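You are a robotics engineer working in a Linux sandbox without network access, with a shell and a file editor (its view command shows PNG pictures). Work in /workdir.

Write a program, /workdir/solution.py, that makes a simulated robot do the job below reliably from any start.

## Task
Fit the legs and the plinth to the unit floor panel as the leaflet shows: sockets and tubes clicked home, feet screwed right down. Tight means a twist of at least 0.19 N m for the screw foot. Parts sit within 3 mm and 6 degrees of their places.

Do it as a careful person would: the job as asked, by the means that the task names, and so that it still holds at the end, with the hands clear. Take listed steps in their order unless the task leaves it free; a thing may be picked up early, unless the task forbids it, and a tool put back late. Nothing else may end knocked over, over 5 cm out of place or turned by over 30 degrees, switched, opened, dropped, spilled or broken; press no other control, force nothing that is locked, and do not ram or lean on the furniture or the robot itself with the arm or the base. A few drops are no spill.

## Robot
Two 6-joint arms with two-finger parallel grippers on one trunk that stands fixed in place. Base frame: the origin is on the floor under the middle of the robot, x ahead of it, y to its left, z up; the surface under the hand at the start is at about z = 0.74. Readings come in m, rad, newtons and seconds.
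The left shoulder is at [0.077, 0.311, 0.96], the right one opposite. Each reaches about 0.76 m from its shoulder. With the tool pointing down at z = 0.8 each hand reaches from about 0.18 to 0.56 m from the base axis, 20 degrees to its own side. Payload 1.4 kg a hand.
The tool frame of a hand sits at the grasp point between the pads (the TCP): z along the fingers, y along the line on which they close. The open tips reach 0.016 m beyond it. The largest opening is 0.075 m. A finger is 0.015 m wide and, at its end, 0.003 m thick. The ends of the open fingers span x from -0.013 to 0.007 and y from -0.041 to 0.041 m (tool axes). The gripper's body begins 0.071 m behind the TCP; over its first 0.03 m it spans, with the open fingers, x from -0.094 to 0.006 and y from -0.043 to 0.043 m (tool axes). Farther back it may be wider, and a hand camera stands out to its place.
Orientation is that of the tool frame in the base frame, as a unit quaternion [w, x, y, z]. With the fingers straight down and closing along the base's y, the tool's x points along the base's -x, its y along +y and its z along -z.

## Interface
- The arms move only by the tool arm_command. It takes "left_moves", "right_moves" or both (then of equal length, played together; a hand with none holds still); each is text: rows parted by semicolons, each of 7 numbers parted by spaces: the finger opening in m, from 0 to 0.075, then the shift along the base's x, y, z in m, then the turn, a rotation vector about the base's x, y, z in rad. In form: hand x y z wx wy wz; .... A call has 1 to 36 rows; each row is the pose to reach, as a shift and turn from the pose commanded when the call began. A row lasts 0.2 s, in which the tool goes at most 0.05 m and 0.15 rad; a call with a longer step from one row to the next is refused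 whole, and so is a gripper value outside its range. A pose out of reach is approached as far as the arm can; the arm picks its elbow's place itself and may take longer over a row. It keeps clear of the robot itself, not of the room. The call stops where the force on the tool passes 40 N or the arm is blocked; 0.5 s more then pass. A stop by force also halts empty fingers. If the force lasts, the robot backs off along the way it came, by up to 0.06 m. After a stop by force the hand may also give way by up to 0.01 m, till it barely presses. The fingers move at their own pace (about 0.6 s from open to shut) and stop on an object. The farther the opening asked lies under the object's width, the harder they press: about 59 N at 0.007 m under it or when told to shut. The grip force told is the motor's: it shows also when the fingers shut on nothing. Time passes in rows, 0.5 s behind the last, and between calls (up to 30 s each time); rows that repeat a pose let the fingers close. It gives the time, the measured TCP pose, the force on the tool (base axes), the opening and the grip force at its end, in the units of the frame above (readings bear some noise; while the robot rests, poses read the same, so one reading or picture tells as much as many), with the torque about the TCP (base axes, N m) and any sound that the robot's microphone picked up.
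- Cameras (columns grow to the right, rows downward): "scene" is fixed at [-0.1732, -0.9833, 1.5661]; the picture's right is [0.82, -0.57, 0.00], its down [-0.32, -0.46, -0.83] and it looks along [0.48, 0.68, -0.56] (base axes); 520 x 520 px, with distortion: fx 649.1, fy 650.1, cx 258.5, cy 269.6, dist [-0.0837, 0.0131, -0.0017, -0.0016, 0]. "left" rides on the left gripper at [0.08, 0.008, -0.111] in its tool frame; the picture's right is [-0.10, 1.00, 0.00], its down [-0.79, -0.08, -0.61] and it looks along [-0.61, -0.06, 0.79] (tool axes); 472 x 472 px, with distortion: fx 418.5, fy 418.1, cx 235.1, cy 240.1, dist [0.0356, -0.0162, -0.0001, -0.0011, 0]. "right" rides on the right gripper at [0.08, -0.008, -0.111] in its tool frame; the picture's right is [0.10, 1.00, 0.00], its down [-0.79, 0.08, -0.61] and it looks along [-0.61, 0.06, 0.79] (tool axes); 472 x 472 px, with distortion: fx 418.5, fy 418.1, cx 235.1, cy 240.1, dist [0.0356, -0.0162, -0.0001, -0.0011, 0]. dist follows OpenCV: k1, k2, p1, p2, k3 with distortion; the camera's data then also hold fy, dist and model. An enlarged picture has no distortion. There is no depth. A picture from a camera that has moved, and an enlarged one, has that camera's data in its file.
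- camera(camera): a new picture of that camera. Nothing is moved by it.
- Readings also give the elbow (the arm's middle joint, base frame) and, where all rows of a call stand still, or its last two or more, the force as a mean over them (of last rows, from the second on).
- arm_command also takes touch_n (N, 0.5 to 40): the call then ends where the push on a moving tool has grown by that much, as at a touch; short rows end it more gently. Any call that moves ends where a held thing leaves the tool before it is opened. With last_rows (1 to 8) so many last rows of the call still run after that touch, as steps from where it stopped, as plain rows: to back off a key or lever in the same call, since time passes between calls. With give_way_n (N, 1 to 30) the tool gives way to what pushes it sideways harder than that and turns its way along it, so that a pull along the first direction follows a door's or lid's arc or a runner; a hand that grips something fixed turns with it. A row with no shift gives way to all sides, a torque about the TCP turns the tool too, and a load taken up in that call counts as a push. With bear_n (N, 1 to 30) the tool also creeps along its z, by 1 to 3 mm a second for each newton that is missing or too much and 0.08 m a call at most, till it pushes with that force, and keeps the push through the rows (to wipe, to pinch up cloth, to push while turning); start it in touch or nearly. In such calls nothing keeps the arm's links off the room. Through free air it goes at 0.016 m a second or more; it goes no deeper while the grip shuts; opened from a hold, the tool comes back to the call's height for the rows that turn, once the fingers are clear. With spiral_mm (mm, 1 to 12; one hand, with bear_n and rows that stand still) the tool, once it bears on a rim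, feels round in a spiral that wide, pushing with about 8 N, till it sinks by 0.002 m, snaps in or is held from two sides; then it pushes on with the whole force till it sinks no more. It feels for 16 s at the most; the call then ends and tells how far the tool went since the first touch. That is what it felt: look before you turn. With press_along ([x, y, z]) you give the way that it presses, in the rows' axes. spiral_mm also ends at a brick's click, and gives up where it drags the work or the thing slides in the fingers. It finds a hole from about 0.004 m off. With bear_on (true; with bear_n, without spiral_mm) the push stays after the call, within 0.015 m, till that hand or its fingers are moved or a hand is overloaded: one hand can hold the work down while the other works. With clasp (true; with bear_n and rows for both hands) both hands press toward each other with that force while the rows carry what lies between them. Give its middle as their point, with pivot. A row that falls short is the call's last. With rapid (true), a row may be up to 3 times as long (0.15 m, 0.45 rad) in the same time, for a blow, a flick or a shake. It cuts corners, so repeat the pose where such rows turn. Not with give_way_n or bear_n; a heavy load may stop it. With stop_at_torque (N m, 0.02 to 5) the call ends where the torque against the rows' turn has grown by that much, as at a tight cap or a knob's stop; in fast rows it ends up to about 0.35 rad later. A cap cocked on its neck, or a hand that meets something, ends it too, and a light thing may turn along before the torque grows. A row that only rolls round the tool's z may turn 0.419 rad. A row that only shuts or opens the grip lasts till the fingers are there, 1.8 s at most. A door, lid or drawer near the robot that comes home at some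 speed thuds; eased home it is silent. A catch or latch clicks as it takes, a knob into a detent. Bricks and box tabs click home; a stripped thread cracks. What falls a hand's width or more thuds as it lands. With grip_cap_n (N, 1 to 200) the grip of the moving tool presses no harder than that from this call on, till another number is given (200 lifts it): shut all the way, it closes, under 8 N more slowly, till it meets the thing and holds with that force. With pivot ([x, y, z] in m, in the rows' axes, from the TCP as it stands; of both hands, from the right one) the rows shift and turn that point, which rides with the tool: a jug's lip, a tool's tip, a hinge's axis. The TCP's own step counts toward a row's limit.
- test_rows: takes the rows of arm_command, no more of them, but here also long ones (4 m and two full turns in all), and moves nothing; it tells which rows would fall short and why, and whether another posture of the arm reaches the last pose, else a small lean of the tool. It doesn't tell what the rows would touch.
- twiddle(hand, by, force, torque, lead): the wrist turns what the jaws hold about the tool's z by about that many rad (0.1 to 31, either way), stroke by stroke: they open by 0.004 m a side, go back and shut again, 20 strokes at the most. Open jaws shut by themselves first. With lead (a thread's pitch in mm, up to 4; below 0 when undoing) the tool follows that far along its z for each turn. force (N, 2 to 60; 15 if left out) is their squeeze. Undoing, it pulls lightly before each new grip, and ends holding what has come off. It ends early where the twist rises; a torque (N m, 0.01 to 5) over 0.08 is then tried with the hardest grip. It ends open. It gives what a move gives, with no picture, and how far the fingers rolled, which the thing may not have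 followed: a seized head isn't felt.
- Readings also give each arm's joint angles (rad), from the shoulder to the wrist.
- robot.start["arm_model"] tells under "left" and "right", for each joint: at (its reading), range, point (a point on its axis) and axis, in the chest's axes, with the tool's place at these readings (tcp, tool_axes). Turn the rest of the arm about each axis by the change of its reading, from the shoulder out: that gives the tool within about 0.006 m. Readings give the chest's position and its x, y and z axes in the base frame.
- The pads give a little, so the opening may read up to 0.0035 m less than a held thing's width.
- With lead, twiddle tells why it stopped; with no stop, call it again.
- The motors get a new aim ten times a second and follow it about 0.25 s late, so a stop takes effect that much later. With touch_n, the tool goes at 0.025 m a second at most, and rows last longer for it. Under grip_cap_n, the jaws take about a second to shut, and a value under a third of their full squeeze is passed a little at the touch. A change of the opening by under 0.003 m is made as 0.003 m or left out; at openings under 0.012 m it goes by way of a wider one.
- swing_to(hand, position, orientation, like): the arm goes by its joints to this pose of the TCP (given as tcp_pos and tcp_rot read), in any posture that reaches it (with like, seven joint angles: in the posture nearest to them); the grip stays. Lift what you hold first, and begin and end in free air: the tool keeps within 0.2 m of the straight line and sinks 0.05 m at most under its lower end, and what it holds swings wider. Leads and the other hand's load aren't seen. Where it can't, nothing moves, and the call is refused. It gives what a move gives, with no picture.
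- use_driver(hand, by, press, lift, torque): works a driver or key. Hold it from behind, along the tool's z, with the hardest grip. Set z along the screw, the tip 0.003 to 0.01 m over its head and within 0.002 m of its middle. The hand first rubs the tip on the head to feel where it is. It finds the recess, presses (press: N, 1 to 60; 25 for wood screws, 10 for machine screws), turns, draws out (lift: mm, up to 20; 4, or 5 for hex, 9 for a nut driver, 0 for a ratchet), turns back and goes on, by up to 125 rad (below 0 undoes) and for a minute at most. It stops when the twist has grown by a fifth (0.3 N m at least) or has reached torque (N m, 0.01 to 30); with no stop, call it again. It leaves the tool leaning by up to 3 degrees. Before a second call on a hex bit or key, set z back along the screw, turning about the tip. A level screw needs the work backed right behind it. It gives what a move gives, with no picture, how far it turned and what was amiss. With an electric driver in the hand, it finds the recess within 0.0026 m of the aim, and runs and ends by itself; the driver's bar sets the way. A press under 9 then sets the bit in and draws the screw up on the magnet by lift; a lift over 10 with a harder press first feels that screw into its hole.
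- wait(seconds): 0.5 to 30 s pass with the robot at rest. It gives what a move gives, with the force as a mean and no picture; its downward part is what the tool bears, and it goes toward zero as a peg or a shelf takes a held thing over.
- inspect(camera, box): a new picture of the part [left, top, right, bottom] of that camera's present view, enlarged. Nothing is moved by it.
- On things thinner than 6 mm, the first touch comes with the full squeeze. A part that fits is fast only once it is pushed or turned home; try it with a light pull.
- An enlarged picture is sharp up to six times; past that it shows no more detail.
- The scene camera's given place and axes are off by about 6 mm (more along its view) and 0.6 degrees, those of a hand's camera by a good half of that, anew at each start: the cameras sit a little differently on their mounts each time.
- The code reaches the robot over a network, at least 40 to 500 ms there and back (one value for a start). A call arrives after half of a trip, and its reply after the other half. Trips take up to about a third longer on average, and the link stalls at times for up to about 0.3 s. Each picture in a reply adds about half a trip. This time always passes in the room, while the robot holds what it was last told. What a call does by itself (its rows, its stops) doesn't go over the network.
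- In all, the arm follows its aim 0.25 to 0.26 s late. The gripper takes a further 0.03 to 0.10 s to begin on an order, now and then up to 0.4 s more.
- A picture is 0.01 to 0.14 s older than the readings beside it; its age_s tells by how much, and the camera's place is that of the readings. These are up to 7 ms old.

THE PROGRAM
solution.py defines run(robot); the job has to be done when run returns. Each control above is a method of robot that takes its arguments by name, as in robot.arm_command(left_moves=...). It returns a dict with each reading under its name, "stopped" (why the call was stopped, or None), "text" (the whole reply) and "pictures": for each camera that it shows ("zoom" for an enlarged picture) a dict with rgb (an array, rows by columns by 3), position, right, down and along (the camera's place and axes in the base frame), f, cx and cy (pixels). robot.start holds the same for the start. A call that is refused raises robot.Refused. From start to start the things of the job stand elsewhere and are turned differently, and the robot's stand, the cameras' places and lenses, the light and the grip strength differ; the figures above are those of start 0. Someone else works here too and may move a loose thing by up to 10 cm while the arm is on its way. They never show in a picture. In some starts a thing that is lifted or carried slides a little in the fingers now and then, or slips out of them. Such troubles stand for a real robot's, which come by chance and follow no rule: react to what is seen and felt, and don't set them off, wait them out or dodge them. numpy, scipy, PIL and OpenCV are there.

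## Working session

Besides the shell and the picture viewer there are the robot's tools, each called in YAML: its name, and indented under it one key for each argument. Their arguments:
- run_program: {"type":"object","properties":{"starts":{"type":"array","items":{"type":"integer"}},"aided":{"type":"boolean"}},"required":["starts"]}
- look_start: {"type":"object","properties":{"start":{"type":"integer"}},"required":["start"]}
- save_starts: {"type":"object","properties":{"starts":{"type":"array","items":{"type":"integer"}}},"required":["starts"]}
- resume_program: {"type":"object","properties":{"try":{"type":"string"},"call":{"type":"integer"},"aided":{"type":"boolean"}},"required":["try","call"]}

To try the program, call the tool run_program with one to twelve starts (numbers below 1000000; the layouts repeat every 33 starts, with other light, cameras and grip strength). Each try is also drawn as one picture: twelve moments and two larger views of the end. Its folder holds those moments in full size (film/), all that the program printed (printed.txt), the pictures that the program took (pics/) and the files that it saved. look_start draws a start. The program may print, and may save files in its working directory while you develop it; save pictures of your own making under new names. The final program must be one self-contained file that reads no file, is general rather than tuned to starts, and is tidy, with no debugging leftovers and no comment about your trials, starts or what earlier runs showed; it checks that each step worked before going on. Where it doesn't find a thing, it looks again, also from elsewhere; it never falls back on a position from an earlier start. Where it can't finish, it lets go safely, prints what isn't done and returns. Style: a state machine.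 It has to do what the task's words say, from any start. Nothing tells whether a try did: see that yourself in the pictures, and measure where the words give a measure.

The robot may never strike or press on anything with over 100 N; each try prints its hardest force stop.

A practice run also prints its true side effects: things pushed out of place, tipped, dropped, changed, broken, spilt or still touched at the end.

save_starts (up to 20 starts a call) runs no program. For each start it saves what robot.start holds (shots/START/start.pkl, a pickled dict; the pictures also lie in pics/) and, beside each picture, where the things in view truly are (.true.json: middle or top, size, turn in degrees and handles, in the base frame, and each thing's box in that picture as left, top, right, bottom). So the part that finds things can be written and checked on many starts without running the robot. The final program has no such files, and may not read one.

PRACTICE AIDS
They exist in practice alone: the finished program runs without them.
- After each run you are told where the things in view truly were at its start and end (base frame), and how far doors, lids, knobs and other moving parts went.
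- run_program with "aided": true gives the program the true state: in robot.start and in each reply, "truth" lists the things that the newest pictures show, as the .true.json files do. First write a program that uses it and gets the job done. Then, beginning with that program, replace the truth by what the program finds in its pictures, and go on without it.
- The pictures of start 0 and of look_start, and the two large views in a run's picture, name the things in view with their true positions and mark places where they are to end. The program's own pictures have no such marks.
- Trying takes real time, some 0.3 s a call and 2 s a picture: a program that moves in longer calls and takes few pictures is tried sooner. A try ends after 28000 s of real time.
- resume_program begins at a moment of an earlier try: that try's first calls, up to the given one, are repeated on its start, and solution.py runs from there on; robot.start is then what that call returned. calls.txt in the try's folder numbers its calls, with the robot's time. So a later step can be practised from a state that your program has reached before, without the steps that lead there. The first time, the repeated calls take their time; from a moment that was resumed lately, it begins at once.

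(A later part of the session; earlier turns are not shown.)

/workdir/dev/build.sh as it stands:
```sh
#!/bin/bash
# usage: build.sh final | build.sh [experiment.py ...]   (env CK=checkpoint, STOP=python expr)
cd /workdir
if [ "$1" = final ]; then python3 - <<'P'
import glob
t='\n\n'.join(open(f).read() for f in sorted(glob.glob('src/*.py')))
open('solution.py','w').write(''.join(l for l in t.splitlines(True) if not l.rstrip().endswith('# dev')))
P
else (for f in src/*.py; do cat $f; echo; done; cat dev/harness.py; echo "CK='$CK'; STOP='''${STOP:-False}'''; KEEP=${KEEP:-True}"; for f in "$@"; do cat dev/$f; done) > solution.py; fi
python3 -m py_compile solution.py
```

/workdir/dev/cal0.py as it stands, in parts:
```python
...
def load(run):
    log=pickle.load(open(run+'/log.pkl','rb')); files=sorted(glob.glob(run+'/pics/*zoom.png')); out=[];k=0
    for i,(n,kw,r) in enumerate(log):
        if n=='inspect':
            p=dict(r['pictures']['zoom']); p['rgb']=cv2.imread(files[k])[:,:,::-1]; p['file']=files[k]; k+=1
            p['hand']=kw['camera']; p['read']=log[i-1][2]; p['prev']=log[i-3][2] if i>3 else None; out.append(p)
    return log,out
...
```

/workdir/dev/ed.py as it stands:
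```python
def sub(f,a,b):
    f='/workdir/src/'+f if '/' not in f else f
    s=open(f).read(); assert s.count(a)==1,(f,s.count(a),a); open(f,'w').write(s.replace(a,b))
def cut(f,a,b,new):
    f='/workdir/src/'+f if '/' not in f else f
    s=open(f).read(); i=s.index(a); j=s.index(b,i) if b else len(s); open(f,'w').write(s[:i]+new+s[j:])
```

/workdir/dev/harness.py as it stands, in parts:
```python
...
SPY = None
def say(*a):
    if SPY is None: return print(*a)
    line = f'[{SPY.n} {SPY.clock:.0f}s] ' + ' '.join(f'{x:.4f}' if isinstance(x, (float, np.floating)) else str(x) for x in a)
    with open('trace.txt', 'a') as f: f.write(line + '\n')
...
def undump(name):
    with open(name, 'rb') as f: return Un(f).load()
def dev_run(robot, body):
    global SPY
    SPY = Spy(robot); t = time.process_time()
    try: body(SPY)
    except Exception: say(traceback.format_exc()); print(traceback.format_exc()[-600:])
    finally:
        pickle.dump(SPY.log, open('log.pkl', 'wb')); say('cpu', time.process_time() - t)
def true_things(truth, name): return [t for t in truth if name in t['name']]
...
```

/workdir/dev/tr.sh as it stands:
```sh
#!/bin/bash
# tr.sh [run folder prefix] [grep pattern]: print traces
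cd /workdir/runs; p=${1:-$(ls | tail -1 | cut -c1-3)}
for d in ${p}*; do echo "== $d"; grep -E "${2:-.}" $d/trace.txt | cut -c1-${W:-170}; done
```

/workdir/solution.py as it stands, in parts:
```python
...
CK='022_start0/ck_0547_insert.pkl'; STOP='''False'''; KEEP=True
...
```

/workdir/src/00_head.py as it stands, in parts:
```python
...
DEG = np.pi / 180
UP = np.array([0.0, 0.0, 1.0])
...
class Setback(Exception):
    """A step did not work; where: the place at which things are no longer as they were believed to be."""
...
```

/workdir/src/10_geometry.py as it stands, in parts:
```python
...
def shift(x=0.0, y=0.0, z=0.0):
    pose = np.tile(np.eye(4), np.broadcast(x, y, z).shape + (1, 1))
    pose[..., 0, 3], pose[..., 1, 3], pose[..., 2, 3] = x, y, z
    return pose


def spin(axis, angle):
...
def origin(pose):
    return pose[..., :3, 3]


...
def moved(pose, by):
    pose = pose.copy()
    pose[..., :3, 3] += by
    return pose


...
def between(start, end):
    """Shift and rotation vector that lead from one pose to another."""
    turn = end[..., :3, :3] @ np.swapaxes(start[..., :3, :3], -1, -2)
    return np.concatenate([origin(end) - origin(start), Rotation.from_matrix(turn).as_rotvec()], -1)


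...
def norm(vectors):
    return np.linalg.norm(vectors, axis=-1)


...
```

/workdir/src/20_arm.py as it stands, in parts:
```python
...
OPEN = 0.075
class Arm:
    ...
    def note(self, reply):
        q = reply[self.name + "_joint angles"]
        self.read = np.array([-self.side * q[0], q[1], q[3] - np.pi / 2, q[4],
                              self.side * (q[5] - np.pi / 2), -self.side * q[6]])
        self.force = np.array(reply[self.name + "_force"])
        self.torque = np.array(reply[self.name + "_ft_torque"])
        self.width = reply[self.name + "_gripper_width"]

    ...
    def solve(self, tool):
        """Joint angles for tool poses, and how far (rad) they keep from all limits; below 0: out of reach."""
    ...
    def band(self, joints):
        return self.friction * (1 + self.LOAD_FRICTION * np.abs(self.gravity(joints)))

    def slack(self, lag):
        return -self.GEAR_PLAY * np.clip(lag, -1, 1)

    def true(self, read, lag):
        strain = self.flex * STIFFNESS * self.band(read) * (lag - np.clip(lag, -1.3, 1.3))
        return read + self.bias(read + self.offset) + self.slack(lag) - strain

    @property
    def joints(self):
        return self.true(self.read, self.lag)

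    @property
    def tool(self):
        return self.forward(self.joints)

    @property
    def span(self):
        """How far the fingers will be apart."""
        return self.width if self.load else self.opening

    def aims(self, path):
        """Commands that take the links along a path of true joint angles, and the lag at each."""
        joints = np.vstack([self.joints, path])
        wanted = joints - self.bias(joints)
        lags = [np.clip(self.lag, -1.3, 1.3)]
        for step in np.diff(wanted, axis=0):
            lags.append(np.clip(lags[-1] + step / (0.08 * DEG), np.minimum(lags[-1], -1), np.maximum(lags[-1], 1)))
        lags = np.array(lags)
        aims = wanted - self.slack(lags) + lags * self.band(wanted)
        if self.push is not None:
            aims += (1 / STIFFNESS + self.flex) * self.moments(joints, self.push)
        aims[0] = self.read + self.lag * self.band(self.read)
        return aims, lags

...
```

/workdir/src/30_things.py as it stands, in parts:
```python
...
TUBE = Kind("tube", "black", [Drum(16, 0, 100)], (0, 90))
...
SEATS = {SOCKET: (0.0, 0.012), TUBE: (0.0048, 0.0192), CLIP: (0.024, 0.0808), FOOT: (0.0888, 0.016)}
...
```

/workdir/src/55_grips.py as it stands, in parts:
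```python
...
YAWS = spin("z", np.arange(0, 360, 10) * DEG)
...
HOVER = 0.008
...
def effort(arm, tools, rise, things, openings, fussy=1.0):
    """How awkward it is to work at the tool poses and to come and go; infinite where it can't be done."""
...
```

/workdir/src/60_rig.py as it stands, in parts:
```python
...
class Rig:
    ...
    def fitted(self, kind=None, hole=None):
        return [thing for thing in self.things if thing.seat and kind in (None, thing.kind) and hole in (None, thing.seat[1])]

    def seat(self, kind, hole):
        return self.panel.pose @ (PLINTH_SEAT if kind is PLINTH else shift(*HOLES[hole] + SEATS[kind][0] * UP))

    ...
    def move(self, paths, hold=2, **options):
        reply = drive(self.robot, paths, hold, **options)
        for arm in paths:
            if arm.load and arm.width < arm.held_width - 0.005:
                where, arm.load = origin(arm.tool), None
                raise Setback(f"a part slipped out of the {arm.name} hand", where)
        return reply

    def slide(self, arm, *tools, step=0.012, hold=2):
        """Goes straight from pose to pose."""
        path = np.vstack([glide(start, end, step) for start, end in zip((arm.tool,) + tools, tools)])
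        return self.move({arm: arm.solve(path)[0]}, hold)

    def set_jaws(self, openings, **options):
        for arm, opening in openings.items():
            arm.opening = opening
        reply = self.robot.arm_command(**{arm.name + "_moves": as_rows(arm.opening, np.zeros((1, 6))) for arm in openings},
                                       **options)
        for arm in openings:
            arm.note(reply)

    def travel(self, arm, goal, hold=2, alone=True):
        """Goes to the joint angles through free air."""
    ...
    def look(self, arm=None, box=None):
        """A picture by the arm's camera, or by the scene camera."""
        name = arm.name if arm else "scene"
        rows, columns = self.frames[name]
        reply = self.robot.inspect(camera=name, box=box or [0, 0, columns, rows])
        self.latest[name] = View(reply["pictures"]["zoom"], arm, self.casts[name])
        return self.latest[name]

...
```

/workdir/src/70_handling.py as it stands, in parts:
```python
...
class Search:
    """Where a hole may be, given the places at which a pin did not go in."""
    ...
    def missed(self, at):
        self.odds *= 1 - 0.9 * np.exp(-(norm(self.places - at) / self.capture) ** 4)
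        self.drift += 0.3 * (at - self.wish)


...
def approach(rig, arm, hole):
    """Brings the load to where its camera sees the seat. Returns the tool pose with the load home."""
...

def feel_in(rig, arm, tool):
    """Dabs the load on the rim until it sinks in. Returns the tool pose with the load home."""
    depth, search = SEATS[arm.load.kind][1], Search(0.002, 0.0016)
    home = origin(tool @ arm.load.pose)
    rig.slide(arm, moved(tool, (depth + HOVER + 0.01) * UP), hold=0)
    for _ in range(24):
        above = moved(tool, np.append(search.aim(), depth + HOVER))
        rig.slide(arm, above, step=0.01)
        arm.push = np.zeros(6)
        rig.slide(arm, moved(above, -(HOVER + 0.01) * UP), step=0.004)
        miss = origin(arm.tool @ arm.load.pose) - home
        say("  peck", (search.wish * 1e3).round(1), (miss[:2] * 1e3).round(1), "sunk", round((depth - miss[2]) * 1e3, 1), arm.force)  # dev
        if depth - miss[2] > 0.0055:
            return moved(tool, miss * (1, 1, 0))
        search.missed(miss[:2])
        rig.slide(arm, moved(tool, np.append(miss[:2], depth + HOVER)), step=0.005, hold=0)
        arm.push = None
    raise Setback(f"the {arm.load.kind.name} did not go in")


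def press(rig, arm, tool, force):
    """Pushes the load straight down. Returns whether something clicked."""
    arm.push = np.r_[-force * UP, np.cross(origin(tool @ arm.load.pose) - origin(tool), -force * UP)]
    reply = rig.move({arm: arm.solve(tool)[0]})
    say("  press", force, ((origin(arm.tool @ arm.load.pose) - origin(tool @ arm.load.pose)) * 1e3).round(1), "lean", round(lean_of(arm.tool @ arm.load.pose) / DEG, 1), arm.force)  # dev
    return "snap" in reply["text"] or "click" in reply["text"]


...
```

```bash
cd /workdir; dev/tr.sh
```

```text
== 022_start0
[116 186s]   tube [ 0.35 -0.14  0.76] 12.7000
[116 186s]   tube [0.38 0.21 0.76] 0.5000
[116 186s]   tube [0.37 0.31 0.76] 3.6000
[116 186s]   tube [ 0.35 -0.3   0.76] 5.1000
[116 186s] survey 56 [('plinth', 0), ('socket', 0), ('socket', 0), ('socket', 0), ('foot', 1), ('socket', 1), ('foot', 0), ('tube', 90), ('foot', 0), ('foot', 0), ('tube'
[116 186s] MOVE socket 0 left [0.49 0.31 0.77] final 0.8000
[118 198s]   relocate socket [ 2. -1. -0.  7.  5. -0.] 94 0.9700
[121 204s]   shut 0.0407 [ 0.7  0.9  0.5 -4.1 -1.2  0.1] [2.  0.1 2.9]
[124 208s]   in hand [-0.9 -0.2  0.1  5.1 17.1  0.9] 84 0.9800 True
[124 208s]   approach tilt 16 [0.    0.    0.032]
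[126 210s]   in hand [-0.2  0.1  0.1  3.7  3.9  1.1] 75 0.8700 True
[126 210s]   panel [-2.2  2.4 -1.2  1.4 -0.   0.5] 41 0.9800 [0.7 0.1 0.8]
[129 216s]   peck [0. 0.] [3.5 1.5] sunk -0.2000 [ 1.2 -0.1  1.4]
[132 220s]   peck [0. 0.] [ 1.  -0.7] sunk 0.4000 [1.6 1.1 3.6]
[135 225s]   peck [-1.   0.5] [ 3.1 -2. ] sunk -0.8000 [ 1.4 -0.1  2.9]
[138 230s]   peck [-1.   0.5] [-0.4 -0.7] sunk -0.1000 [2.  0.  3.4]
[141 235s]   peck [-0.5  1.5] [-5.3  2.2] sunk 0.7000 [ 0.4 -0.9  7.7]
[144 240s]   peck [-0.5  1.5] [-1.3  1. ] sunk 0.4000 [-0.6  0.3  4.9]
[147 245s]   peck [0.5 2. ] [-4.8  3.5] sunk 0.5000 [ 1.8 -1.8  5.6]
[150 250s]   peck [0.5 2. ] [2.  0.5] sunk 1.4000 [-1.9  0.6  8.9]
[153 254s]   peck [0.  2.5] [0.4 2.7] sunk 0.8000 [ 8.7 -5.   2. ]
[156 258s]   peck [-1.5 -2. ] [ 1.4 -4.9] sunk 0.9000 [0.5 1.8 1.7]
[159 264s]   peck [-2.  -1.5] [-3.2 -2.6] sunk 0.5000 [-1.5 -1.3  3.8]
[162 269s]   peck [-1. -2.] [ 0.5 -2.6] sunk 7.1000 [-0.1 -1.4  2.5]
[164 272s]   press 10 [1.1 1.1 1.3] lean 0.2000 [-7.8  3.4 11. ]
[165 273s]   press 16 [-0.8 -0.1  0.1] lean 0.2000 [ 6.9 -3.1 13.5]
[166 274s]   ! arm_command None | heard: snap
[166 274s]   press 21 [-1.2 -0.5 -0.6] lean 0.1000 [-3.6  0.8 25.2]
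[167 276s]   press 0 [ 1.2 -0.5 -0.8] lean 0.1000 [-11.4   2.   -0.2]
[170 280s]   TRUE leg socket [ 0.6 -0.3 -0. ] yaw -24 tilt 0 panel [0.501, -0.015] -88.0000
[170 280s] MOVE socket 1 right [ 0.47 -0.24  0.77] final 0.6000
[173 288s]   relocate socket [ 1. -1. -3. -9.  1.  0.] 96 0.9600
[178 296s]   shut 0.0400 [-1.1  0.7 -2.7  1.2  1.4 -4.4] [-2.8  0.4 -0.2]
[181 300s]   in hand [-0.9 -0.4  0.9 -7.2  6.4  0.5] 89 0.9200 True
[181 300s]   approach tilt 16 [0.    0.    0.032]
[183 302s]   in hand [-0.1 -0.   0.1 -0.7  2.9  0.2] 84 0.8600 True
[183 302s]   panel [-0.2 -4.4  0.9 -0.1 -0.6 -3.7] 30 0.8600 [1.1 0.1 1.3]
[186 307s]   peck [0. 0.] [1.4 0.7] sunk 1.3000 [-0.3 -0.2  3.5]
[189 312s]   peck [-0.5 -0.5] [2.9 0.3] sunk 0.3000 [2.6 0.5 3.5]
[192 317s]   peck [-1.  -0.5] [ 0.5 -0.1] sunk 3.5000 [ 0.1 -0.1  3.3]
[195 322s]   peck [-1.5  0. ] [-2.9 -0.9] sunk 0.4000 [-0.1 -1.5  3.8]
[198 327s]   peck [-1.  1.] [-0.   1.9] sunk 3.4000 [ 1.  -0.1  2.8]
[201 332s]   peck [-0.5 -1.5] [-2.2 -2.7] sunk -0.1000 [-0.3  0.9  4.8]
[204 337s]   peck [ 0.  -1.5] [-0.8 -2.3] sunk 0.3000 [6.3 2.  9.7]
[207 342s]   peck [-1.5  1. ] [-7.  -1.1] sunk 0.7000 [5.3 1.8 9.5]
[210 346s]   peck [-1.5  1. ] [-3.5  1.4] sunk 1.1000 [-3.7 -1.7  5.7]
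[213 352s]   peck [-1.   0.5] [-3.2  0.9] sunk 0.9000 [2.3 0.  6.6]
[216 356s]   peck [ 1.5 -2. ] [ 3.4 -1.7] sunk 1.3000 [6.6 2.2 9.6]
[219 361s]   peck [-1.   0.5] [-2.1 -0.5] sunk 0.3000 [8.1 2.3 4.2]
[222 366s]   peck [ 1. -2.] [1.1 0.5] sunk 11.9000 [-3.  -0.3  4.6]
[224 369s]   press 10 [0.6 0.2 0.4] lean 0.2000 [ 5.5  2.2 13.3]
[225 371s]   ! arm_command None | heard: snap
[225 371s]   press 16 [-0.5  1.7 -2.2] lean 0.2000 [ 1.8  1.5 19.4]
[226 372s]   press 0 [-0.2 -0.2 -1.5] lean 0.2000 [-11.9  -2.2  -1. ]
[229 376s]   TRUE leg socket [ 0.7 -0.7  0. ] yaw 8 tilt 0 panel [0.501, -0.015] -88.0000
[229 376s] MOVE socket 2 left [0.49 0.22 0.77] final 0.2000
[232 384s]   relocate socket [ 1.  0. -3.  3.  2. -0.] 92 0.9900
[237 393s]   shut 0.0405 [-1.2  0.4 -0.   0.5  6.4  2.3] [-7.   1.   0.4]
[240 396s]   in hand [-0.3 -0.1  0.3  3.4  9.   0.5] 76 0.8700 True
[240 396s]   approach tilt 6 [0.    0.    0.032]
[242 398s]   in hand [-0.   0.  -0.   2.7  4.1 -0.6] 84 0.9700 True
[242 398s]   panel [ 2.8  0.5  0.  -0.   0.   6. ] 22 0.7600 [0.6 8.  2. ]
[245 404s]   peck [0. 0.] [-2.   3.4] sunk 1.3000 [1.5 0.8 7.1]
[248 408s]   peck [0. 0.] [-0.4 -1.1] sunk 8.8000 [1.8 1.  3.8]
[250 411s]   press 10 [-1.4  0.1 -0.1] lean 0.2000 [ 1.1  0.7 12.3]
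[251 412s]   ! arm_command None | heard: snap
[251 412s]   press 16 [-0.3  0.4  0.1] lean 0.2000 [-4.3  2.6 18.4]
[252 414s]   press 0 [-0.   0.5 -1.4] lean 0.2000 [ 1.1 -0.1  7.4]
[255 418s]   TRUE leg socket [ 0.3  0.6 -0. ] yaw -23 tilt 0 panel [0.501, -0.015] -88.0000
[255 418s] MOVE socket 3 right [ 0.47 -0.33  0.77] final 0.1000
[258 425s]   relocate socket [ 2.  1. -0. -7. -3.  0.] 92 0.9200
[261 431s]   shut 0.0407 [ 1.   0.6 -0.2 -2.2 -7.6  2.5] [-6.5 -0.3  1.2]
[264 434s]   in hand [-1.6 -0.2  0.  -1.3 10.3 -1. ] 82 0.9100 True
[264 434s]   approach tilt 0 [0.    0.    0.032]
[266 437s]   in hand [-0.  -0.   0.  -3.   6.5 -0.3] 89 0.9900 True
[266 437s]   panel [ 0.3 -0.6 -0.  -0.3 -0.2 -6.4] 45 1.0000 [0.4 0.2 2. ]
[269 442s]   peck [0. 0.] [ 0.3 -2.3] sunk -0.0000 [ 0.3 -1.   7. ]
[272 447s]   peck [0.  0.5] [0.4 2.2] sunk 0.8000 [-0.3 -2.2  6.5]
[275 452s]   peck [-0.5  0. ] [-0.3  1.5] sunk 6.3000 [-0.4 -0.3  2.6]
[277 454s]   press 10 [-1.  -0.6  0.8] lean 0.0000 [-5.  -2.1 10.7]
[278 456s]   press 16 [-2.5 -1.   0.2] lean 1.0000 [-3.6 -2.8 17.5]
[279 457s]   ! arm_command None | heard: snap
[279 457s]   press 21 [-1.6 -0.  -0.5] lean 0.2000 [ 3.9  2.8 18.4]
[280 458s]   press 0 [-0.8 -0.4  0.3] lean 0.4000 [-9.5 -2.1 -0.1]
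[283 462s]   TRUE leg socket [0.5 0.3 0. ] yaw 19 tilt 0 panel [0.501, -0.015] -88.0000
[283 462s] MOVE tube 0 left [ 0.35 -0.14  0.76] ('rest', array([0.41, 0.5 , 0.74]), 0) 1.8000
[286 474s]   relocate tube [ -1.  -3.   1. -16.   4.   7.] 94 0.9000
[291 482s]   shut 0.0307 [-2.7  1.7 -1.6  4.3  9.1  2.2] [-5.2  5.2  1.5]
[294 485s]   in hand [ -0.9  -0.3   0.9   1.5   1.  -10.4] 67 0.7200 True
[296 492s]   in hand [ 0.3  0.7  0.3  8.1 -2.9 -0.3] 89 0.9800 True
[298 496s]   down [ 0.8 -0.2  0.6  6.2 -7.4 -5.7] [ 0.8 -1.1  3.1]
[300 500s] MOVE tube 0 left [0.41 0.5  0.79] final 0.9000
[302 507s]   relocate tube [ 0.  3. -1. 12. 15. -0.] 129 1.0000
[305 512s]   shut 0.0309 [-0.4 -0.4 -0.1 -2.5  2.9 -0.2] [-0.7 -1.6  2.5]
[308 516s]   in hand [-0.7 -0.5 -0.6  0.5  2.5  0.1] 64 1.0000 True
[308 516s]   approach tilt 20 [0.    0.    0.058]
[310 520s]   in hand [ 0.1  0.  -0.1  2.1 -3.  -0.6] 64 1.0000 True
[310 520s]   panel [-2.5 -0.3 -0.2 -0.1  0.   4.9] 29 1.0000 [1.7 8.  2. ]
[310 520s]   base [ 0.6  5.7 -0.7  0.1 -0.1  0. ] 50 0.8900 [0.6 0.2 0.7]
[313 525s]   peck [0. 0.] [ 4.4 -0.2] sunk -0.0000 [ 3.6 -1.3  3.9]
[316 530s]   peck [0. 0.] [0.8 0.1] sunk -0.2000 [ 3.9 -0.9  5.1]
[319 535s]   peck [-1.  0.] [-2.8  0.1] sunk 0.9000 [ 4.3 -2.3  5.9]
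[322 539s]   peck [-0.5 -1. ] [ 3.  -2.5] sunk -0.1000 [ 0.2 -0.3  2. ]
[325 545s]   peck [-0.5 -0.5] [-3.5 -0.8] sunk 0.6000 [ 2.  -1.1  5.3]
[328 549s]   peck [-0.5 -0.5] [ 1.1 -1.7] sunk 2.1000 [ 0.2 -0.6  3.8]
[331 554s]   peck [-0.5  1.5] [-3.9  0.5] sunk 0.9000 [ 5.9 -3.6  7.8]
[334 559s]   peck [-0.5  1.5] [-1.5  2.5] sunk 0.8000 [ 1.  -1.   4.3]
[337 564s]   peck [-0.5 -0.5] [-3.2  3. ] sunk 0.5000 [ 5.7 -1.5 10.8]
[340 569s]   peck [-0.5 -0.5] [-2.9  1.5] sunk 0.5000 [-0.5  0.3  6.6]
[343 574s]   peck [-0.5 -0.5] [-0.8  0.6] sunk 0.8000 [ 3.  -0.5  7. ]
[346 579s]   peck [-1. -2.] [-0.7 -3.7] sunk 8.9000 [0.6 0.4 2.8]
[348 582s]   press 10 [ 2.  -1.7  3. ] lean 0.6000 [-6.8  3.4 10.8]
[349 584s]   ! arm_command None | heard: snap
[349 584s]   press 16 [-0.9  0.3  0. ] lean 0.1000 [ 2.2 -2.1 21.1]
[350 586s]   press 0 [ 0.3 -0.9 -0.2] lean 0.1000 [-5.8  1.7  1.3]
[353 589s]   TRUE leg tube [ 0.6 -0.3  1. ] yaw -23 tilt 0 panel [0.501, -0.015] -88.0000
[353 589s] MOVE tube 1 right [ 0.35 -0.3   0.76] ('rest', array([ 0.48, -0.02,  0.76]), 0) 1.7000
[356 599s]   relocate tube [ 1. -1. -1.  7.  3.  7.] 149 0.9900
[358 604s]   shut 0.0309 [-1.   0.8 -0.9 -3.9  3.1 -2.1] [1.  1.5 3.4]
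[361 607s]   in hand [-1.  -1.2  0.   0.5 -2.2 -1.5] 80 0.9300 True
[363 613s]   in hand [  2.    0.8  -0.2   7.2 -26.1   2.3] 53 0.6100 True
[365 617s]   down [  3.9   1.    0.2  11.2 -14.2  -2.2] [-4.5 -2.1  2.5]
[367 620s] MOVE tube 1 right [ 0.49 -0.02  0.81] final 0.9000
[369 625s]   relocate tube [-1.  0.  0.  3. -3.  0.] 104 0.9200
[373 632s]   shut 0.0311 [ 0.2  1.7 -0.9 -0.4  0.9  2.3] [8.4 5.  0.5]
[376 635s]   in hand [ 0.7  1.1 -1.4 20.9 -2.3  3.8] 61 0.8200 True
[376 635s]   approach tilt 19 [0.   0.   0.04]
[378 637s]   in hand [-1.3 -0.6  0.1 -0.9 -0.1  1. ] 47 0.5700 True
[378 637s]   panel [-2.1 -0.5 -0.1 -0.2  0.   8.9] 27 1.0000 [1.9 8.  1.9]
[378 637s]   base [ 0.3  2.9 -0.1  0.2  0.1 -0. ] 49 0.9200 [0.3 0.2 0.5]
[381 643s]   peck [0. 0.] [0.2 2.1] sunk 2.5000 [ 4.5  3.  10.4]
[384 648s]   peck [ 0.  -0.5] [ 0.1 -1.1] sunk 11.0000 [ 2.9  2.2 -1.2]
[386 651s]   press 10 [ 0.6  0.4 -0.7] lean 0.3000 [-3.2 -1.  13. ]
[387 652s]   ! arm_command None | heard: snap
[387 652s]   press 16 [ 1.1  0.9 -1.5] lean 0.2000 [-3.6 -1.4 17.1]
[388 654s]   press 0 [ 1.1 -0.3 -0.6] lean 0.3000 [ 8.8  4.6 -1.5]
[391 657s]   TRUE leg tube [ 0.7 -0.7  1. ] yaw -71 tilt 0 panel [0.501, -0.015] -88.0000
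[391 657s] MOVE tube 2 left [0.37 0.31 0.76] ('rest', array([0.42, 0.5 , 0.74]), 0) 2.0000
[394 667s]   relocate tube [ 4. -4. -2. -0.  1.  8.] 58 0.7600
[398 674s]   shut 0.0309 [ 0.3  0.6 -0.4  1.  -0.8  1.5] [1.2 2.  1.5]
[401 677s]   in hand [-0.1  0.   0.6  2.   1.  -1.3] 59 0.6600 True
[403 683s]   in hand [-0.  -0.1 -0.  -1.4  0.2  0.8] 88 0.9700 True
[405 687s]   down [  4.1  -0.1   0.5  13.1 -12.4  -4.3] [-5.3 -0.1  3. ]
[407 691s] MOVE tube 2 left [0.43 0.5  0.79] final 0.2000
[409 697s]   relocate tube [ 1.  2. -2. 16.  9. -0.] 99 1.0000
[411 701s]   shut 0.0305 [-0.8 -1.3  0.2 -0.  -2.6  1.7] [-0.3 -0.3  2.8]
[414 704s]   in hand [-0.  -0.3  0.1 -3.2  1.3  0.8] 60 0.9200 True
[414 704s]   approach tilt 0 [0.    0.    0.058]
[416 708s]   in hand [ 0.1 -0.1 -0.1 -1.5  0.3 -0. ] 38 0.5900 True
[416 708s]   panel [ 3.6  5.6 -0.2  0.3 -0.1 -1.7] 4 0.2000 [2.3 3.  1.8]
[416 708s]   base [ 5.   5.6 -0.4  0.  -0.   0. ] 59 0.9400 [0.2 0.2 0.7]
[419 714s]   peck [0. 0.] [1.4 1.1] sunk 0.3000 [ 5.4 -1.9  9.4]
[422 718s]   peck [-0.5 -0.5] [ 0.  -4.1] sunk 6.9000 [1.2 0.8 1.7]
[424 721s]   press 10 [-1.1  0.9  2.4] lean 0.4000 [-5.1  2.3 11.3]
[425 723s]   ! arm_command None | heard: snap
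[425 723s]   press 16 [-2.7  1.1  1.8] lean 0.3000 [ 2.3 -0.2 19. ]
[426 724s]   press 0 [-0.7 -0.1  0.5] lean 0.1000 [-9.7  4.7 -0.3]
[429 729s]   TRUE leg tube [0.3 0.6 1. ] yaw -50 tilt 0 panel [0.501, -0.015] -88.0000
[429 729s] MOVE tube 3 left [0.38 0.21 0.76] ('rest', array([ 0.36, -0.3 ,  0.74]), 0) 3.1000
[431 734s]   relocate tube [-2.  1. -5. -4.  1. -6.] 124 0.9800
[433 739s]   shut 0.0309 [-0.4  0.3 -0.9  7.1  9.8  7.4] [ 0.4 -1.   1.9]
[436 742s]   in hand [ 0.2 -0.8  2.2 -0.1  4.5  2. ] 80 1.0000 True
[438 748s]   in hand [ 1.  -1.4  0.8 -1.3 -1.1 -0.1] 81 0.9900 True
[440 752s]   down [  2.   -2.6   4.8 -22.9  -8.6  -3.5] [ 0.5 -0.6  3.5]
[442 756s] MOVE tube 3 right [ 0.36 -0.31  0.79] final 0.1000
[445 766s]   relocate tube [  2.   2.  -1. -10.  -3.  -0.] 109 1.0000
[448 772s]   shut 0.0307 [-0.  -0.2  0.2  2.   0.2 -5.1] [ 1.4 -1.   3.5]
[451 775s]   in hand [-0.2  0.   0.2  2.3 -2.3 -0.8] 63 0.8800 True
[451 775s]   approach tilt 0 [0.    0.    0.058]
[453 778s]   in hand [ 0.1 -0.   0.   0.3 -1.2 -0.7] 40 0.5600 True
[453 778s]   panel [  3.4  -0.1   0.1  -0.2  -0.2 -12.5] 69 0.9700 [0.2 0.2 0.8]
[453 778s]   base [ 0.3  0.2  0.3  0.1  0.1 -0. ] 61 0.9700 [0.2 0.1 0.7]
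[456 783s]   peck [0. 0.] [ 2.1 -1.6] sunk 0.0000 [3.2 1.2 8. ]
[459 787s]   peck [-0.5  0. ] [-1.6 -1.1] sunk -0.5000 [3.4 0.9 8.5]
[462 792s]   peck [0. 1.] [-0.6  2.8] sunk 9.3000 [0.3 0.4 2.8]
[464 795s]   press 10 [0.9 0.3 2.6] lean 0.4000 [-4.9 -3.3 11.5]
[465 796s]   ! arm_command None | heard: snap
[465 796s]   press 16 [-1.  -0.7  1.2] lean 0.2000 [ 0.9  0.1 21.4]
[466 798s]   press 0 [0.3 0.6 1. ] lean 0.3000 [-5.5 -3.6  4. ]
[469 802s]   TRUE leg tube [0.5 0.3 1. ] yaw 230 tilt 0 panel [0.501, -0.015] -88.0000
[469 802s] MOVE clip 0 left [0.55 0.44 0.75] final 1.6000
[472 808s]   relocate clip [ 0. -1. -2.  5.  7. -8.] 89 0.9700
[476 816s]   shut 0.0395 [-0.2  1.2  1.   0.5 -0.9  0.9] [1.6 1.1 0.4]
[479 819s]   in hand [-0.8 -0.2 -0.8  7.6  3.7 11. ] 50 0.7600 True
[479 819s]   approach tilt 25 [0.    0.    0.118]
[481 822s]   in hand [ -0.7   0.3   0.7  -4.9 -11.6  -2.6] 25 0.3700 True
[481 822s]   panel [-1.4 -0.2 -0.1 -0.1  0.   4.3] 29 0.9100 [1.6 8.  2. ]
[481 822s]   base [ 2.1  5.7 -0.4  0.7 -0.4  0. ] 70 0.9900 [0.5 0.2 0.5]
[484 827s]   peck [0. 0.] [2.7 0.6] sunk -2.2000 [ 8.6 -3.   4.4]
[487 832s]   peck [-0.5  0. ] [-1.9  0.5] sunk -1.2000 [ 8.  -2.   5.6]
[490 837s]   peck [ 0.  -0.5] [-0.4 -0.9] sunk -1.6000 [ 4.3 -0.5  9.5]
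[493 842s]   peck [0.5 1.5] [ 0.7 -0.8] sunk -2.1000 [ 6.8 -5.   5.3]
[496 846s]   peck [0. 2.] [1.7 1.8] sunk -1.5000 [ 9.  -5.5  3.2]
[499 851s]   peck [-0.5  2. ] [-0.2  3. ] sunk -1.5000 [ 4.3 -1.1  9.7]
[502 855s]   peck [-0.5 -2.5] [-1.1 -1.6] sunk -1.4000 [ 5.1 -0.5  9.3]
[505 860s]   peck [ 1.5 -2.5] [ 0.7 -2.1] sunk -1.7000 [ 3.  -2.  10.4]
[508 864s]   peck [-1.5  1.5] [-2.2 -1. ] sunk -0.4000 [ 8.5 -3.8  2.4]
[511 869s]   peck [-1.   1.5] [-2.7 -0.8] sunk 9.7000 [ 0.4 -1.   3.3]
[512 872s]   clip [-0.6 -0.3  0.8 -9.2 -2.9  5.1] [-0.3 -1.   4.6]
[515 877s]   TRUE plinth clip [ 0.  -0.3  0. ] yaw -1 tilt 0 panel [0.501, -0.015] -88.0000
[515 877s] MOVE clip 1 right [ 0.39 -0.48  0.75] final 2.2000
[518 885s]   relocate clip [-0.  3. -2. -9.  9. 31.] 101 0.9700
[521 891s]   shut 0.0396 [-1.3  1.1  0.4  2.4  5.3 -4.5] [-5.3  2.8  1.8]
[524 894s]   in hand [ -0.6   0.3  -1.4 -60.   -4.9  15.2] 75 0.7000 False
[524 894s]   approach tilt 23 [ 0.039 -0.045  0.1  ]
[526 902s]   in hand [ -0.1  -0.9   1.6 -22.8  -8.4   9.3] 92 0.8700 True
[526 902s]   panel [ 1.1  0.   0.   0.  -0.   0. ] 21 1.0000 [0.4 8.  2. ]
[526 902s]   base [-2.   2.2  0.7 -0.3  0.1  0. ] 42 0.7600 [0.4 0.4 0.8]
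[529 908s]   peck [0. 0.] [ 1.5 -0.3] sunk 5.1000 [-2.7 -1.6  1.2]
[532 913s]   peck [-1.  0.] [-2.2 -1.7] sunk -1.5000 [3.1 2.3 5.9]
[535 918s]   peck [-0.5  1. ] [1.  1.4] sunk 8.1000 [ 0.7 -1.1  1.9]
[536 921s]   clip [-0.4  0.9  1.  -4.5 -7.3  1.3] [1.7 0.8 3.3]
[539 926s]   TRUE plinth clip [ 0.1 -0.6  0. ] yaw -1 tilt 0 panel [0.501, -0.015] -88.0000
[539 926s] MOVE foot 0 left [0.36 0.39 0.76] final 1.4000
[542 935s]   relocate foot [-2. -3.  3.  8. -5. -0.] 99 0.9800
[544 939s]   shut 0.0533 [-0.7 -0.7 -1.7 -0.1  5.2 -1.8] [-0.7  0.4  5.2]
[547 942s]   in hand [ 0.3  0.1 -0.9 -2.  -8.1 -0.7] 86 0.9800 True
[547 942s] cpu 39.0791
```

```bash
cd /workdir
sed -i 's/TUBE: (0.004, 0.02), CLIP: (0.024, 0.08), FOOT: (0.088, 0.016)/TUBE: (0.0048, 0.0192), CLIP: (0.024, 0.0808), FOOT: (0.0888, 0.016)/' src/30_things.py
cat > dev/x21.py <<'E'
def tf(rig, arm, at):
    rig.look(arm); T = [t for t in SPY.truth if 'foot' in t['name'] and norm(t['centre'][:2] - at[:2]) < 0.03]; P = true_things(SPY.truth, 'panel')
    return [(t['centre'], t['yaw'], t['tilt']) for t in T + P]
def body(robot):
    job, robot.n0 = undump('/workdir/runs/' + CK); rig, arm, (kind, hole) = job.rig, job.move.arm, job.step
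    for t in rig.fitted(TUBE): t.pose = rig.seat(TUBE, t.seat[1])
    tool = approach(rig, arm, hole); home = origin(tool @ arm.load.pose); depth = 0.016
    rig.slide(arm, moved(tool, (depth + 0.018) * UP), hold=0)
    for aim in ((0, 0), (.002, 0), (-.002, 0), (0, .002), (0, -.002), (0, .004), (0, -.004), (.005, 0), (0, 0)):
        above = moved(tool, np.append(aim, depth + HOVER)); rig.slide(arm, above, step=0.01); m0 = origin(arm.tool @ arm.load.pose) - home
        arm.push = np.zeros(6); rig.slide(arm, moved(above, -(HOVER + 0.008) * UP), step=0.004); miss = origin(arm.tool @ arm.load.pose) - home
        say('peck', aim, (m0 * 1e3).round(1), (miss * 1e3).round(1), arm.force, tf(rig, arm, home))
        rig.slide(arm, moved(tool, np.append(miss[:2], depth + HOVER)), step=0.005); arm.push = None
    tools = shift(*home) @ YAWS @ shift(*-home) @ moved(tool, depth * UP); say(np.round(effort(arm, tools, 0.005, rig.things, OPEN), 1))
def run(robot): dev_run(robot, body)
E
CK=022_start0/ck_0547_insert.pkl dev/build.sh x21.py
```

```text
(no output)
```

resume_program:
  try: "022_start0"
  call: 547
  aided: true

```text
start 0: the program ran to its end; ended at 997 s after 39 calls; force stops 0; side effects: leg foot2 is still touched; picture: runs/023_start0/film.png
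truly, at the start (base frame, m): unit floor panel middle [0.501, -0.015, 0.749], turned -88.0 degrees; plinth clip middle [0.542, 0.445, 0.748], turned -51.0 degrees; plinth clip middle [0.399, -0.47, 0.748], turned 49.0 degrees; short navy plinth middle [0.702, -0.009, 0.805], turned -85.0 degrees; leg socket middle [0.483, 0.308, 0.768], turned -93.0 degrees; leg tube middle [0.37, 0.21, 0.756], turned 180.0 degrees; screw foot middle [0.657, 0.243, 0.76], turned 87.0 degrees; leg socket middle [0.472, -0.235, 0.768], turned -90.0 degrees; leg tube middle [0.346, -0.135, 0.756], turned -103.0 degrees; screw foot middle [0.539, -0.442, 0.76], turned -22.0 degrees; leg socket middle [0.479, 0.22, 0.768], turned -93.0 degrees; leg tube middle [0.369, 0.306, 0.756], turned -60.0 degrees; screw foot middle [0.35, 0.388, 0.76], turned -84.0 degrees; leg socket middle [0.472, -0.323, 0.768], turned -90.0 degrees; leg tube middle [0.352, -0.299, 0.756], turned -131.0 degrees; screw foot middle [0.651, -0.26, 0.76], turned -146.0 degrees
truly, at the end (base frame, m): unit floor panel middle [0.5, -0.015, 0.749], turned -88.0 degrees; plinth clip middle [0.556, 0.093, 0.79], turned -88.0 degrees; plinth clip middle [0.563, -0.117, 0.79], turned -88.0 degrees; short navy plinth middle [0.702, -0.009, 0.805], turned -85.0 degrees; leg socket middle [0.543, 0.092, 0.764], turned -112.0 degrees; leg tube middle [0.429, -0.123, 0.813], turned 142.0 degrees; screw foot middle [0.657, 0.243, 0.76], turned 87.0 degrees; leg socket middle [0.551, -0.118, 0.764], turned -80.0 degrees; leg tube middle [0.543, 0.092, 0.813], turned -110.0 degrees; screw foot middle [0.539, -0.442, 0.76], turned -22.0 degrees; leg socket middle [0.422, 0.087, 0.764], turned -111.0 degrees; leg tube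 middle [0.422, 0.087, 0.813], turned -138.0 degrees; screw foot middle [0.548, 0.093, 0.896], turned -132.0 degrees; leg socket middle [0.429, -0.123, 0.764], turned -68.0 degrees; leg tube middle [0.551, -0.118, 0.813], turned -159.0 degrees; screw foot middle [0.651, -0.26, 0.76], turned -146.0 degrees
```

```bash
cd /workdir; W=250 dev/tr.sh
```

```text
== 023_start0
[547 942s]   approach tilt 25 [0.    0.    0.054]
[549 946s]   in hand [ 2.1 -1.6 -2.8  1.7  7.8  0.2] 52 0.5900 True
[549 946s]   panel [-1.6  0.1 -0.1  0.   0.  -2.3] 22 0.8500 [1.4 8.  2. ]
[549 946s]   base [ 1.3  5.5 -0.9  0.1 -0.1 -0. ] 48 0.9100 [0.6 0.4 0.7]
[553 951s] peck (0, 0) [ 2.5 -0.8 26.6] [ 1.4 -2.2 15.3] [ 5.3 -1.3  7.6] [([0.548, 0.094, 0.883], -132.0, 0), ([0.501, -0.015, 0.749], -88.0, 0)]
[557 956s] peck (0.002, 0) [-0.5 -0.5 22.7] [ 1.5 -1.7 13.6] [ 1.9 -2.4  6.3] [([0.546, 0.092, 0.881], -133.0, 1), ([0.501, -0.015, 0.749], -88.0, 0)]
[561 962s] peck (-0.002, 0) [-0.9  0.6 22.7] [-0.6 -3.4 11. ] [-0.2  0.2  1.1] [([0.545, 0.092, 0.878], -132.0, 1), ([0.501, -0.015, 0.749], -88.0, 0)]
[565 967s] peck (0, 0.002) [ 1.7 -0.8 27.9] [ 0.6  0.6 15.8] [ 7.4 -3.5  5.7] [([0.545, 0.094, 0.883], -132.0, 0), ([0.501, -0.015, 0.749], -88.0, 0)]
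[569 973s] peck (0, -0.002) [ 1.6 -1.  24.4] [-0.1 -3.4  9.3] [0.1 1.  3. ] [([0.545, 0.091, 0.876], -132.0, 0), ([0.501, -0.015, 0.749], -88.0, 0)]
[573 978s] peck (0, 0.004) [ 0.2  3.1 23.1] [-2.1  4.1 15.5] [ 8.1 -4.9  2.8] [([0.543, 0.097, 0.883], -132.0, 1), ([0.501, -0.015, 0.749], -88.0, 0)]
[577 984s] peck (0, -0.004) [ 1.  -1.9 28.7] [-0.9 -3.1  8.8] [3.2 0.3 4.1] [([0.544, 0.091, 0.876], -132.0, 0), ([0.501, -0.015, 0.749], -88.0, 0)]
[581 990s] peck (0.005, 0) [ 3.9 -1.9 25.9] [ 4.2 -0.8 14.7] [ 4.9 -2.2  6.2] [([0.55, 0.092, 0.883], -132.0, 0), ([0.5, -0.015, 0.749], -88.0, 0)]
[585 995s] peck (0, 0) [-1.3  2.3 18. ] [ 0.8 -0.9 15.5] [ 6.4 -2.9  0.9] [([0.547, 0.094, 0.883], -132.0, 1), ([0.5, -0.015, 0.749], -88.0, 0)]
[586 997s] [0.3 0.3 0.4 0.4 0.6 inf inf inf inf inf inf inf inf inf inf inf inf inf inf inf inf inf inf inf inf inf inf inf inf inf inf inf 1.2 0.5 0.4 0.4]
[586 997s] cpu 0.5101
```

```bash
cd /workdir; cat > dev/x21.py <<'E'
def tf(rig, arm, at):
    rig.look(arm); T = [t for t in SPY.truth if 'foot' in t['name'] and norm(t['centre'][:2] - at[:2]) < 0.03]; P = true_things(SPY.truth, 'panel')
    return [(t['centre'], t['yaw'], t['tilt']) for t in T + P]
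def body(robot):
    job, robot.n0 = undump('/workdir/runs/' + CK); rig, arm, (kind, hole) = job.rig, job.move.arm, job.step
    for t in rig.fitted(TUBE): t.pose = rig.seat(TUBE, t.seat[1])
    tool = feel_in(rig, arm, approach(rig, arm, hole)); home = origin(tool @ arm.load.pose)
    rig.slide(arm, moved(tool, 0.004 * UP), step=0.004); say(tf(rig, arm, home))
    for f in (4, 8, 0): press(rig, arm, tool, f); say(tf(rig, arm, home))
    depth = origin(arm.tool @ arm.load.pose)[2] - home[2]
    def at(a, dz=0): return shift(*home) @ spin('z', a * DEG) @ shift(*-home) @ moved(tool, (depth + dz) * UP)
    def arc(a, b): return arm.solve(np.array([at(x) for x in np.linspace(a, b, int(abs(b - a) / 6) + 2)[1:]]))[0]
    def state():
        d = between(at(0), arm.tool); return 'turn', round(d[5] / DEG, 1), 'miss', ((origin(arm.tool @ held.pose) - home) * 1e3).round(1), 'F', arm.force, 'M', arm.torque, 'lag', arm.lag.round(1)
    held = arm.load; now = 0
    for k in range(10):
        arm.push = np.r_[-3 * UP, np.cross(home - origin(tool), -3 * UP)]
        r = rig.move({arm: arc(now, -28)}, stop_at_torque=0.5); say('cw', *state(), tf(rig, arm, home))
        arm.load = None; arm.push = np.zeros(6); rig.set_jaws({arm: 0.075}); arm.push = None
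        rig.move({arm: arc(-28, 38)}); now = 38; say('  back', *state()[:4])
        arm.push = np.zeros(6); rig.set_jaws({arm: 0.0}); arm.load = held
        if r['stopped']: break
def run(robot): dev_run(robot, body)
E
CK=022_start0/ck_0547_insert.pkl dev/build.sh x21.py
```

```text
(no output)
```

resume_program:
  try: "022_start0"
  call: 547
  aided: true

```text
start 0: the program ran to its end; ended at 1014 s after 42 calls; force stops 0; side effects: leg foot2 is still touched; picture: runs/024_start0/film.png
truly, at the start (base frame, m): unit floor panel middle [0.501, -0.015, 0.749], turned -88.0 degrees; plinth clip middle [0.542, 0.445, 0.748], turned -51.0 degrees; plinth clip middle [0.399, -0.47, 0.748], turned 49.0 degrees; short navy plinth middle [0.702, -0.009, 0.805], turned -85.0 degrees; leg socket middle [0.483, 0.308, 0.768], turned -93.0 degrees; leg tube middle [0.37, 0.21, 0.756], turned 180.0 degrees; screw foot middle [0.657, 0.243, 0.76], turned 87.0 degrees; leg socket middle [0.472, -0.235, 0.768], turned -90.0 degrees; leg tube middle [0.346, -0.135, 0.756], turned -103.0 degrees; screw foot middle [0.539, -0.442, 0.76], turned -22.0 degrees; leg socket middle [0.479, 0.22, 0.768], turned -93.0 degrees; leg tube middle [0.369, 0.306, 0.756], turned -60.0 degrees; screw foot middle [0.35, 0.388, 0.76], turned -84.0 degrees; leg socket middle [0.472, -0.323, 0.768], turned -90.0 degrees; leg tube middle [0.352, -0.299, 0.756], turned -131.0 degrees; screw foot middle [0.651, -0.26, 0.76], turned -146.0 degrees
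truly, at the end (base frame, m): unit floor panel middle [0.501, -0.016, 0.749], turned -88.0 degrees; plinth clip middle [0.558, 0.091, 0.79], turned -89.0 degrees; plinth clip middle [0.564, -0.119, 0.79], turned -89.0 degrees; short navy plinth middle [0.702, -0.009, 0.805], turned -85.0 degrees; leg socket middle [0.545, 0.09, 0.764], turned -112.0 degrees; leg tube middle [0.43, -0.123, 0.813], turned 142.0 degrees; screw foot middle [0.657, 0.243, 0.76], turned 87.0 degrees; leg socket middle [0.552, -0.12, 0.764], turned -80.0 degrees; leg tube middle [0.546, 0.09, 0.813], turned -111.0 degrees; screw foot middle [0.539, -0.442, 0.76], turned -22.0 degrees; leg socket middle [0.423, 0.087, 0.764], turned -111.0 degrees; leg tube middle [0.423, 0.087, 0.813], turned -138.0 degrees; screw foot middle [0.546, 0.09, 0.875], turned 134.0 degrees; leg socket middle [0.43, -0.123, 0.764], turned -69.0 degrees; leg tube middle [0.552, -0.12, 0.813], turned -160.0 degrees; screw foot middle [0.651, -0.26, 0.76], turned -146.0 degrees
Traceback (most recent call last):
  File "solution.py", line 1629, in dev_run
    try: body(SPY)
         ~~~~^^^^^
  File "solution.py", line 1685, in body
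    r = rig.move({arm: arc(now, -28)}, stop_at_torque=0.5); say('cw', *state(), tf(rig, arm, home))
  File "solution.py", line 1109, in move
    raise Setback(f"a part slipped out of the {arm.name} hand", where)
<run_path>.Setback: a part slipped out of the left hand
```

```bash
cd /workdir; W=250 dev/tr.sh | tail -n +6
```

```text
[552 952s]   peck [0. 0.] [ 3.1 -2.1] sunk 0.3000 [0.1 0.4 2.4]
[555 956s]   peck [0. 0.] [ 0.5 -3.1] sunk 4.4000 [ 0.3 -1.3  2.9]
[558 961s]   peck [0.  0.5] [-0.1  0.9] sunk 1.2000 [ 9.2 -3.9  3.1]
[561 966s]   peck [-0.5 -0.5] [-1.6  1.8] sunk 1.4000 [ 4.6 -1.   9.4]
[564 971s]   peck [ 0.  -0.5] [-1.2  2.5] sunk 1.5000 [ 5.  -1.3 11.4]
[567 976s]   peck [-0.5 -1. ] [-4.   1.2] sunk 1.3000 [ 5.4 -1.2  9.7]
[570 981s]   peck [ 0. -1.] [-0.9 -4.3] sunk 8.1000 [ 5.7 -1.8  7. ]
[572 982s] [([0.545, 0.091, 0.876], -132.0, 0), ([0.501, -0.015, 0.749], -88.0, 0)]
[573 984s]   press 4 [0.1 0.6 8.4] lean 0.3000 [ 3.5 -0.4 12.6]
[574 984s] [([0.545, 0.091, 0.876], -132.0, 0), ([0.501, -0.015, 0.749], -88.0, 0)]
[575 986s]   press 8 [0.6 0.5 9. ] lean 0.6000 [ 2.2 -0.6 17.5]
[576 986s] [([0.545, 0.091, 0.876], -132.0, 0), ([0.501, -0.015, 0.749], -88.0, 0)]
[577 987s]   press 0 [0.7 0.2 8.9] lean 0.8000 [ 4.9 -0.4 10.4]
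[578 987s] [([0.545, 0.091, 0.876], -132.0, 0), ([0.501, -0.015, 0.749], -88.0, 0)]
[580 991s] cw turn -27.4000 miss [-0.1  0.2  7.7] F [-8.5  2.3  1.7] M [-0.02 -0.06  0.12] lag [ 0.9  2.1 -0.8  2.7 -0.7  1.6] [([0.545, 0.091, 0.876], -159.0, 0), ([0.501, -0.015, 0.749], -88.0, 0)]
[582 996s]   back turn 38.2000 miss [ 7.2 -1.2 21.3]
[585 1004s] cw turn -28.5000 miss [ 2.9 -3.7 18.5] F [-11.5   3.3   3.3] M [ 0.32 -0.47  0.16] lag [ 3.   1.1  3.6 -0.8 -2.1  0.6] [([0.546, 0.09, 0.876], 134.0, 0), ([0.501, -0.016, 0.749], -88.0, 0)]
[587 1009s]   back turn 37.7000 miss [ 8.  -3.4 27.2]
[589 1014s] Traceback (most recent call last):
  File "solution.py", line 1629, in dev_run
    try: body(SPY)
         ~~~~^^^^^
  File "solution.py", line 1685, in body
    r = rig.move({arm: arc(now, -28)}, stop_at_torque=0.5); say('cw', *state(), tf(rig, arm, home))
  File "solution.py", line 1109, in move
    raise Setback(f"a part slipped out of the {arm.name} hand", where)
<run_path>.Setback: a part slipped out of the left hand
[589 1014s] cpu 0.4717
```

```bash
cd /workdir; cat > /tmp/e.py <<'E'
exec(open('/workdir/dev/ed.py').read())
sub('60_rig.py','''        for arm in openings:
            arm.note(reply)''','''        for arm in openings:
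            aim = arm.aim
            arm.note(reply)
            arm.lag = (aim - arm.read) / arm.band(arm.read)''')
sub('20_arm.py','''        aims[0] = self.read + self.lag * self.band(self.read)
''','''        aims[0] = self.aim
''')
sub('20_arm.py','''    @property
    def span(self):''','''    @property
    def aim(self):
        """The command that stands."""
        return self.read + self.lag * self.band(self.read)

    @property
    def span(self):''')
cut('70_handling.py','def feel_in','def press','''def feel_in(rig, arm, tool):
    """Dabs the load on the rim until it sinks in. Returns the tool pose with the load home."""
    depth, search, rim = SEATS[arm.load.kind][1], Search(0.002, 0.0016), 0.002
    mouth = origin(tool @ arm.load.pose) + depth * UP
    rig.slide(arm, moved(tool, (depth + HOVER + 0.01) * UP))
    for _ in range(24):
        above = moved(tool, np.append(search.aim(), depth + HOVER))
        rig.slide(arm, above, step=0.01)
        arm.push = np.zeros(6)
        for reach in (0.008, 0.014):
            rig.slide(arm, moved(above, -(HOVER + reach) * UP), step=0.004)
            miss = origin(arm.tool @ arm.load.pose) - mouth
            say("  peck", (search.wish * 1e3).round(1), (miss[:2] * 1e3).round(1), "sunk", round(-miss[2] * 1e3, 1), arm.force)  # dev
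            if -miss[2] > rim + 0.004:
                return moved(tool, miss * (1, 1, 0))
            if -miss[2] < rim + 0.001:
                break
        rim = min(rim, -miss[2])
        search.missed(miss[:2])
        rig.slide(arm, moved(tool, np.append(miss[:2], depth + HOVER)), step=0.005)
        arm.push = None
    raise Setback(f"the {arm.load.kind.name} did not go in")


''')
E
python3 /tmp/e.py
cat > dev/x21.py <<'E'
def tf(rig, arm, at):
    rig.look(arm); T = [t for t in SPY.truth if 'foot' in t['name'] and norm(t['centre'][:2] - at[:2]) < 0.03]; P = true_things(SPY.truth, 'panel')
    return [(t['centre'], t['yaw']) for t in T + P]
def body(robot):
    job, robot.n0 = undump('/workdir/runs/' + CK); rig, arm, (kind, hole) = job.rig, job.move.arm, job.step
    for t in rig.fitted(TUBE): t.pose = rig.seat(TUBE, t.seat[1])
    tool = feel_in(rig, arm, approach(rig, arm, hole)); home = origin(tool @ arm.load.pose)
    rig.slide(arm, moved(tool, 0.004 * UP), step=0.004); say(tf(rig, arm, home))
    depth = origin(arm.tool @ arm.load.pose)[2] - home[2]
    def at(a, dz=0): return shift(*home) @ spin('z', a * DEG) @ shift(*-home) @ moved(tool, (depth + dz) * UP)
    def arc(a, b): return arm.solve(np.array([at(x) for x in np.linspace(a, b, int(abs(b - a) / 6) + 2)[1:]]))[0]
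    def state():
        d = between(at(0), arm.tool); return round(d[5] / DEG, 1), ((origin(arm.tool @ held.pose) - home) * 1e3).round(1), 'F', arm.force, 'M', arm.torque, 'lag', arm.lag.round(1)
    held = arm.load; now = 0
    for k in range(22):
        arm.push = np.r_[-3 * UP, np.cross(home - origin(tool), -3 * UP)]
        r = rig.move({arm: arc(now, -28)}, stop_at_torque=0.5); say('cw', *state(), tf(rig, arm, home))
        arm.load = None; arm.push = np.zeros(6); rig.set_jaws({arm: 0.075}); arm.push = None; depth = max(depth - 0.0004, 0)
        if r['stopped']: break
        rig.move({arm: arc(-28, 38)}); now = 38; b = state()[1]
        arm.push = np.zeros(6); rig.set_jaws({arm: 0.0}); arm.load = held
        if k < 4: say('  back', b, state()[1], arm.width)
def run(robot): dev_run(robot, body)
E
CK=022_start0/ck_0547_insert.pkl dev/build.sh x21.py
```

```text
(no output)
```

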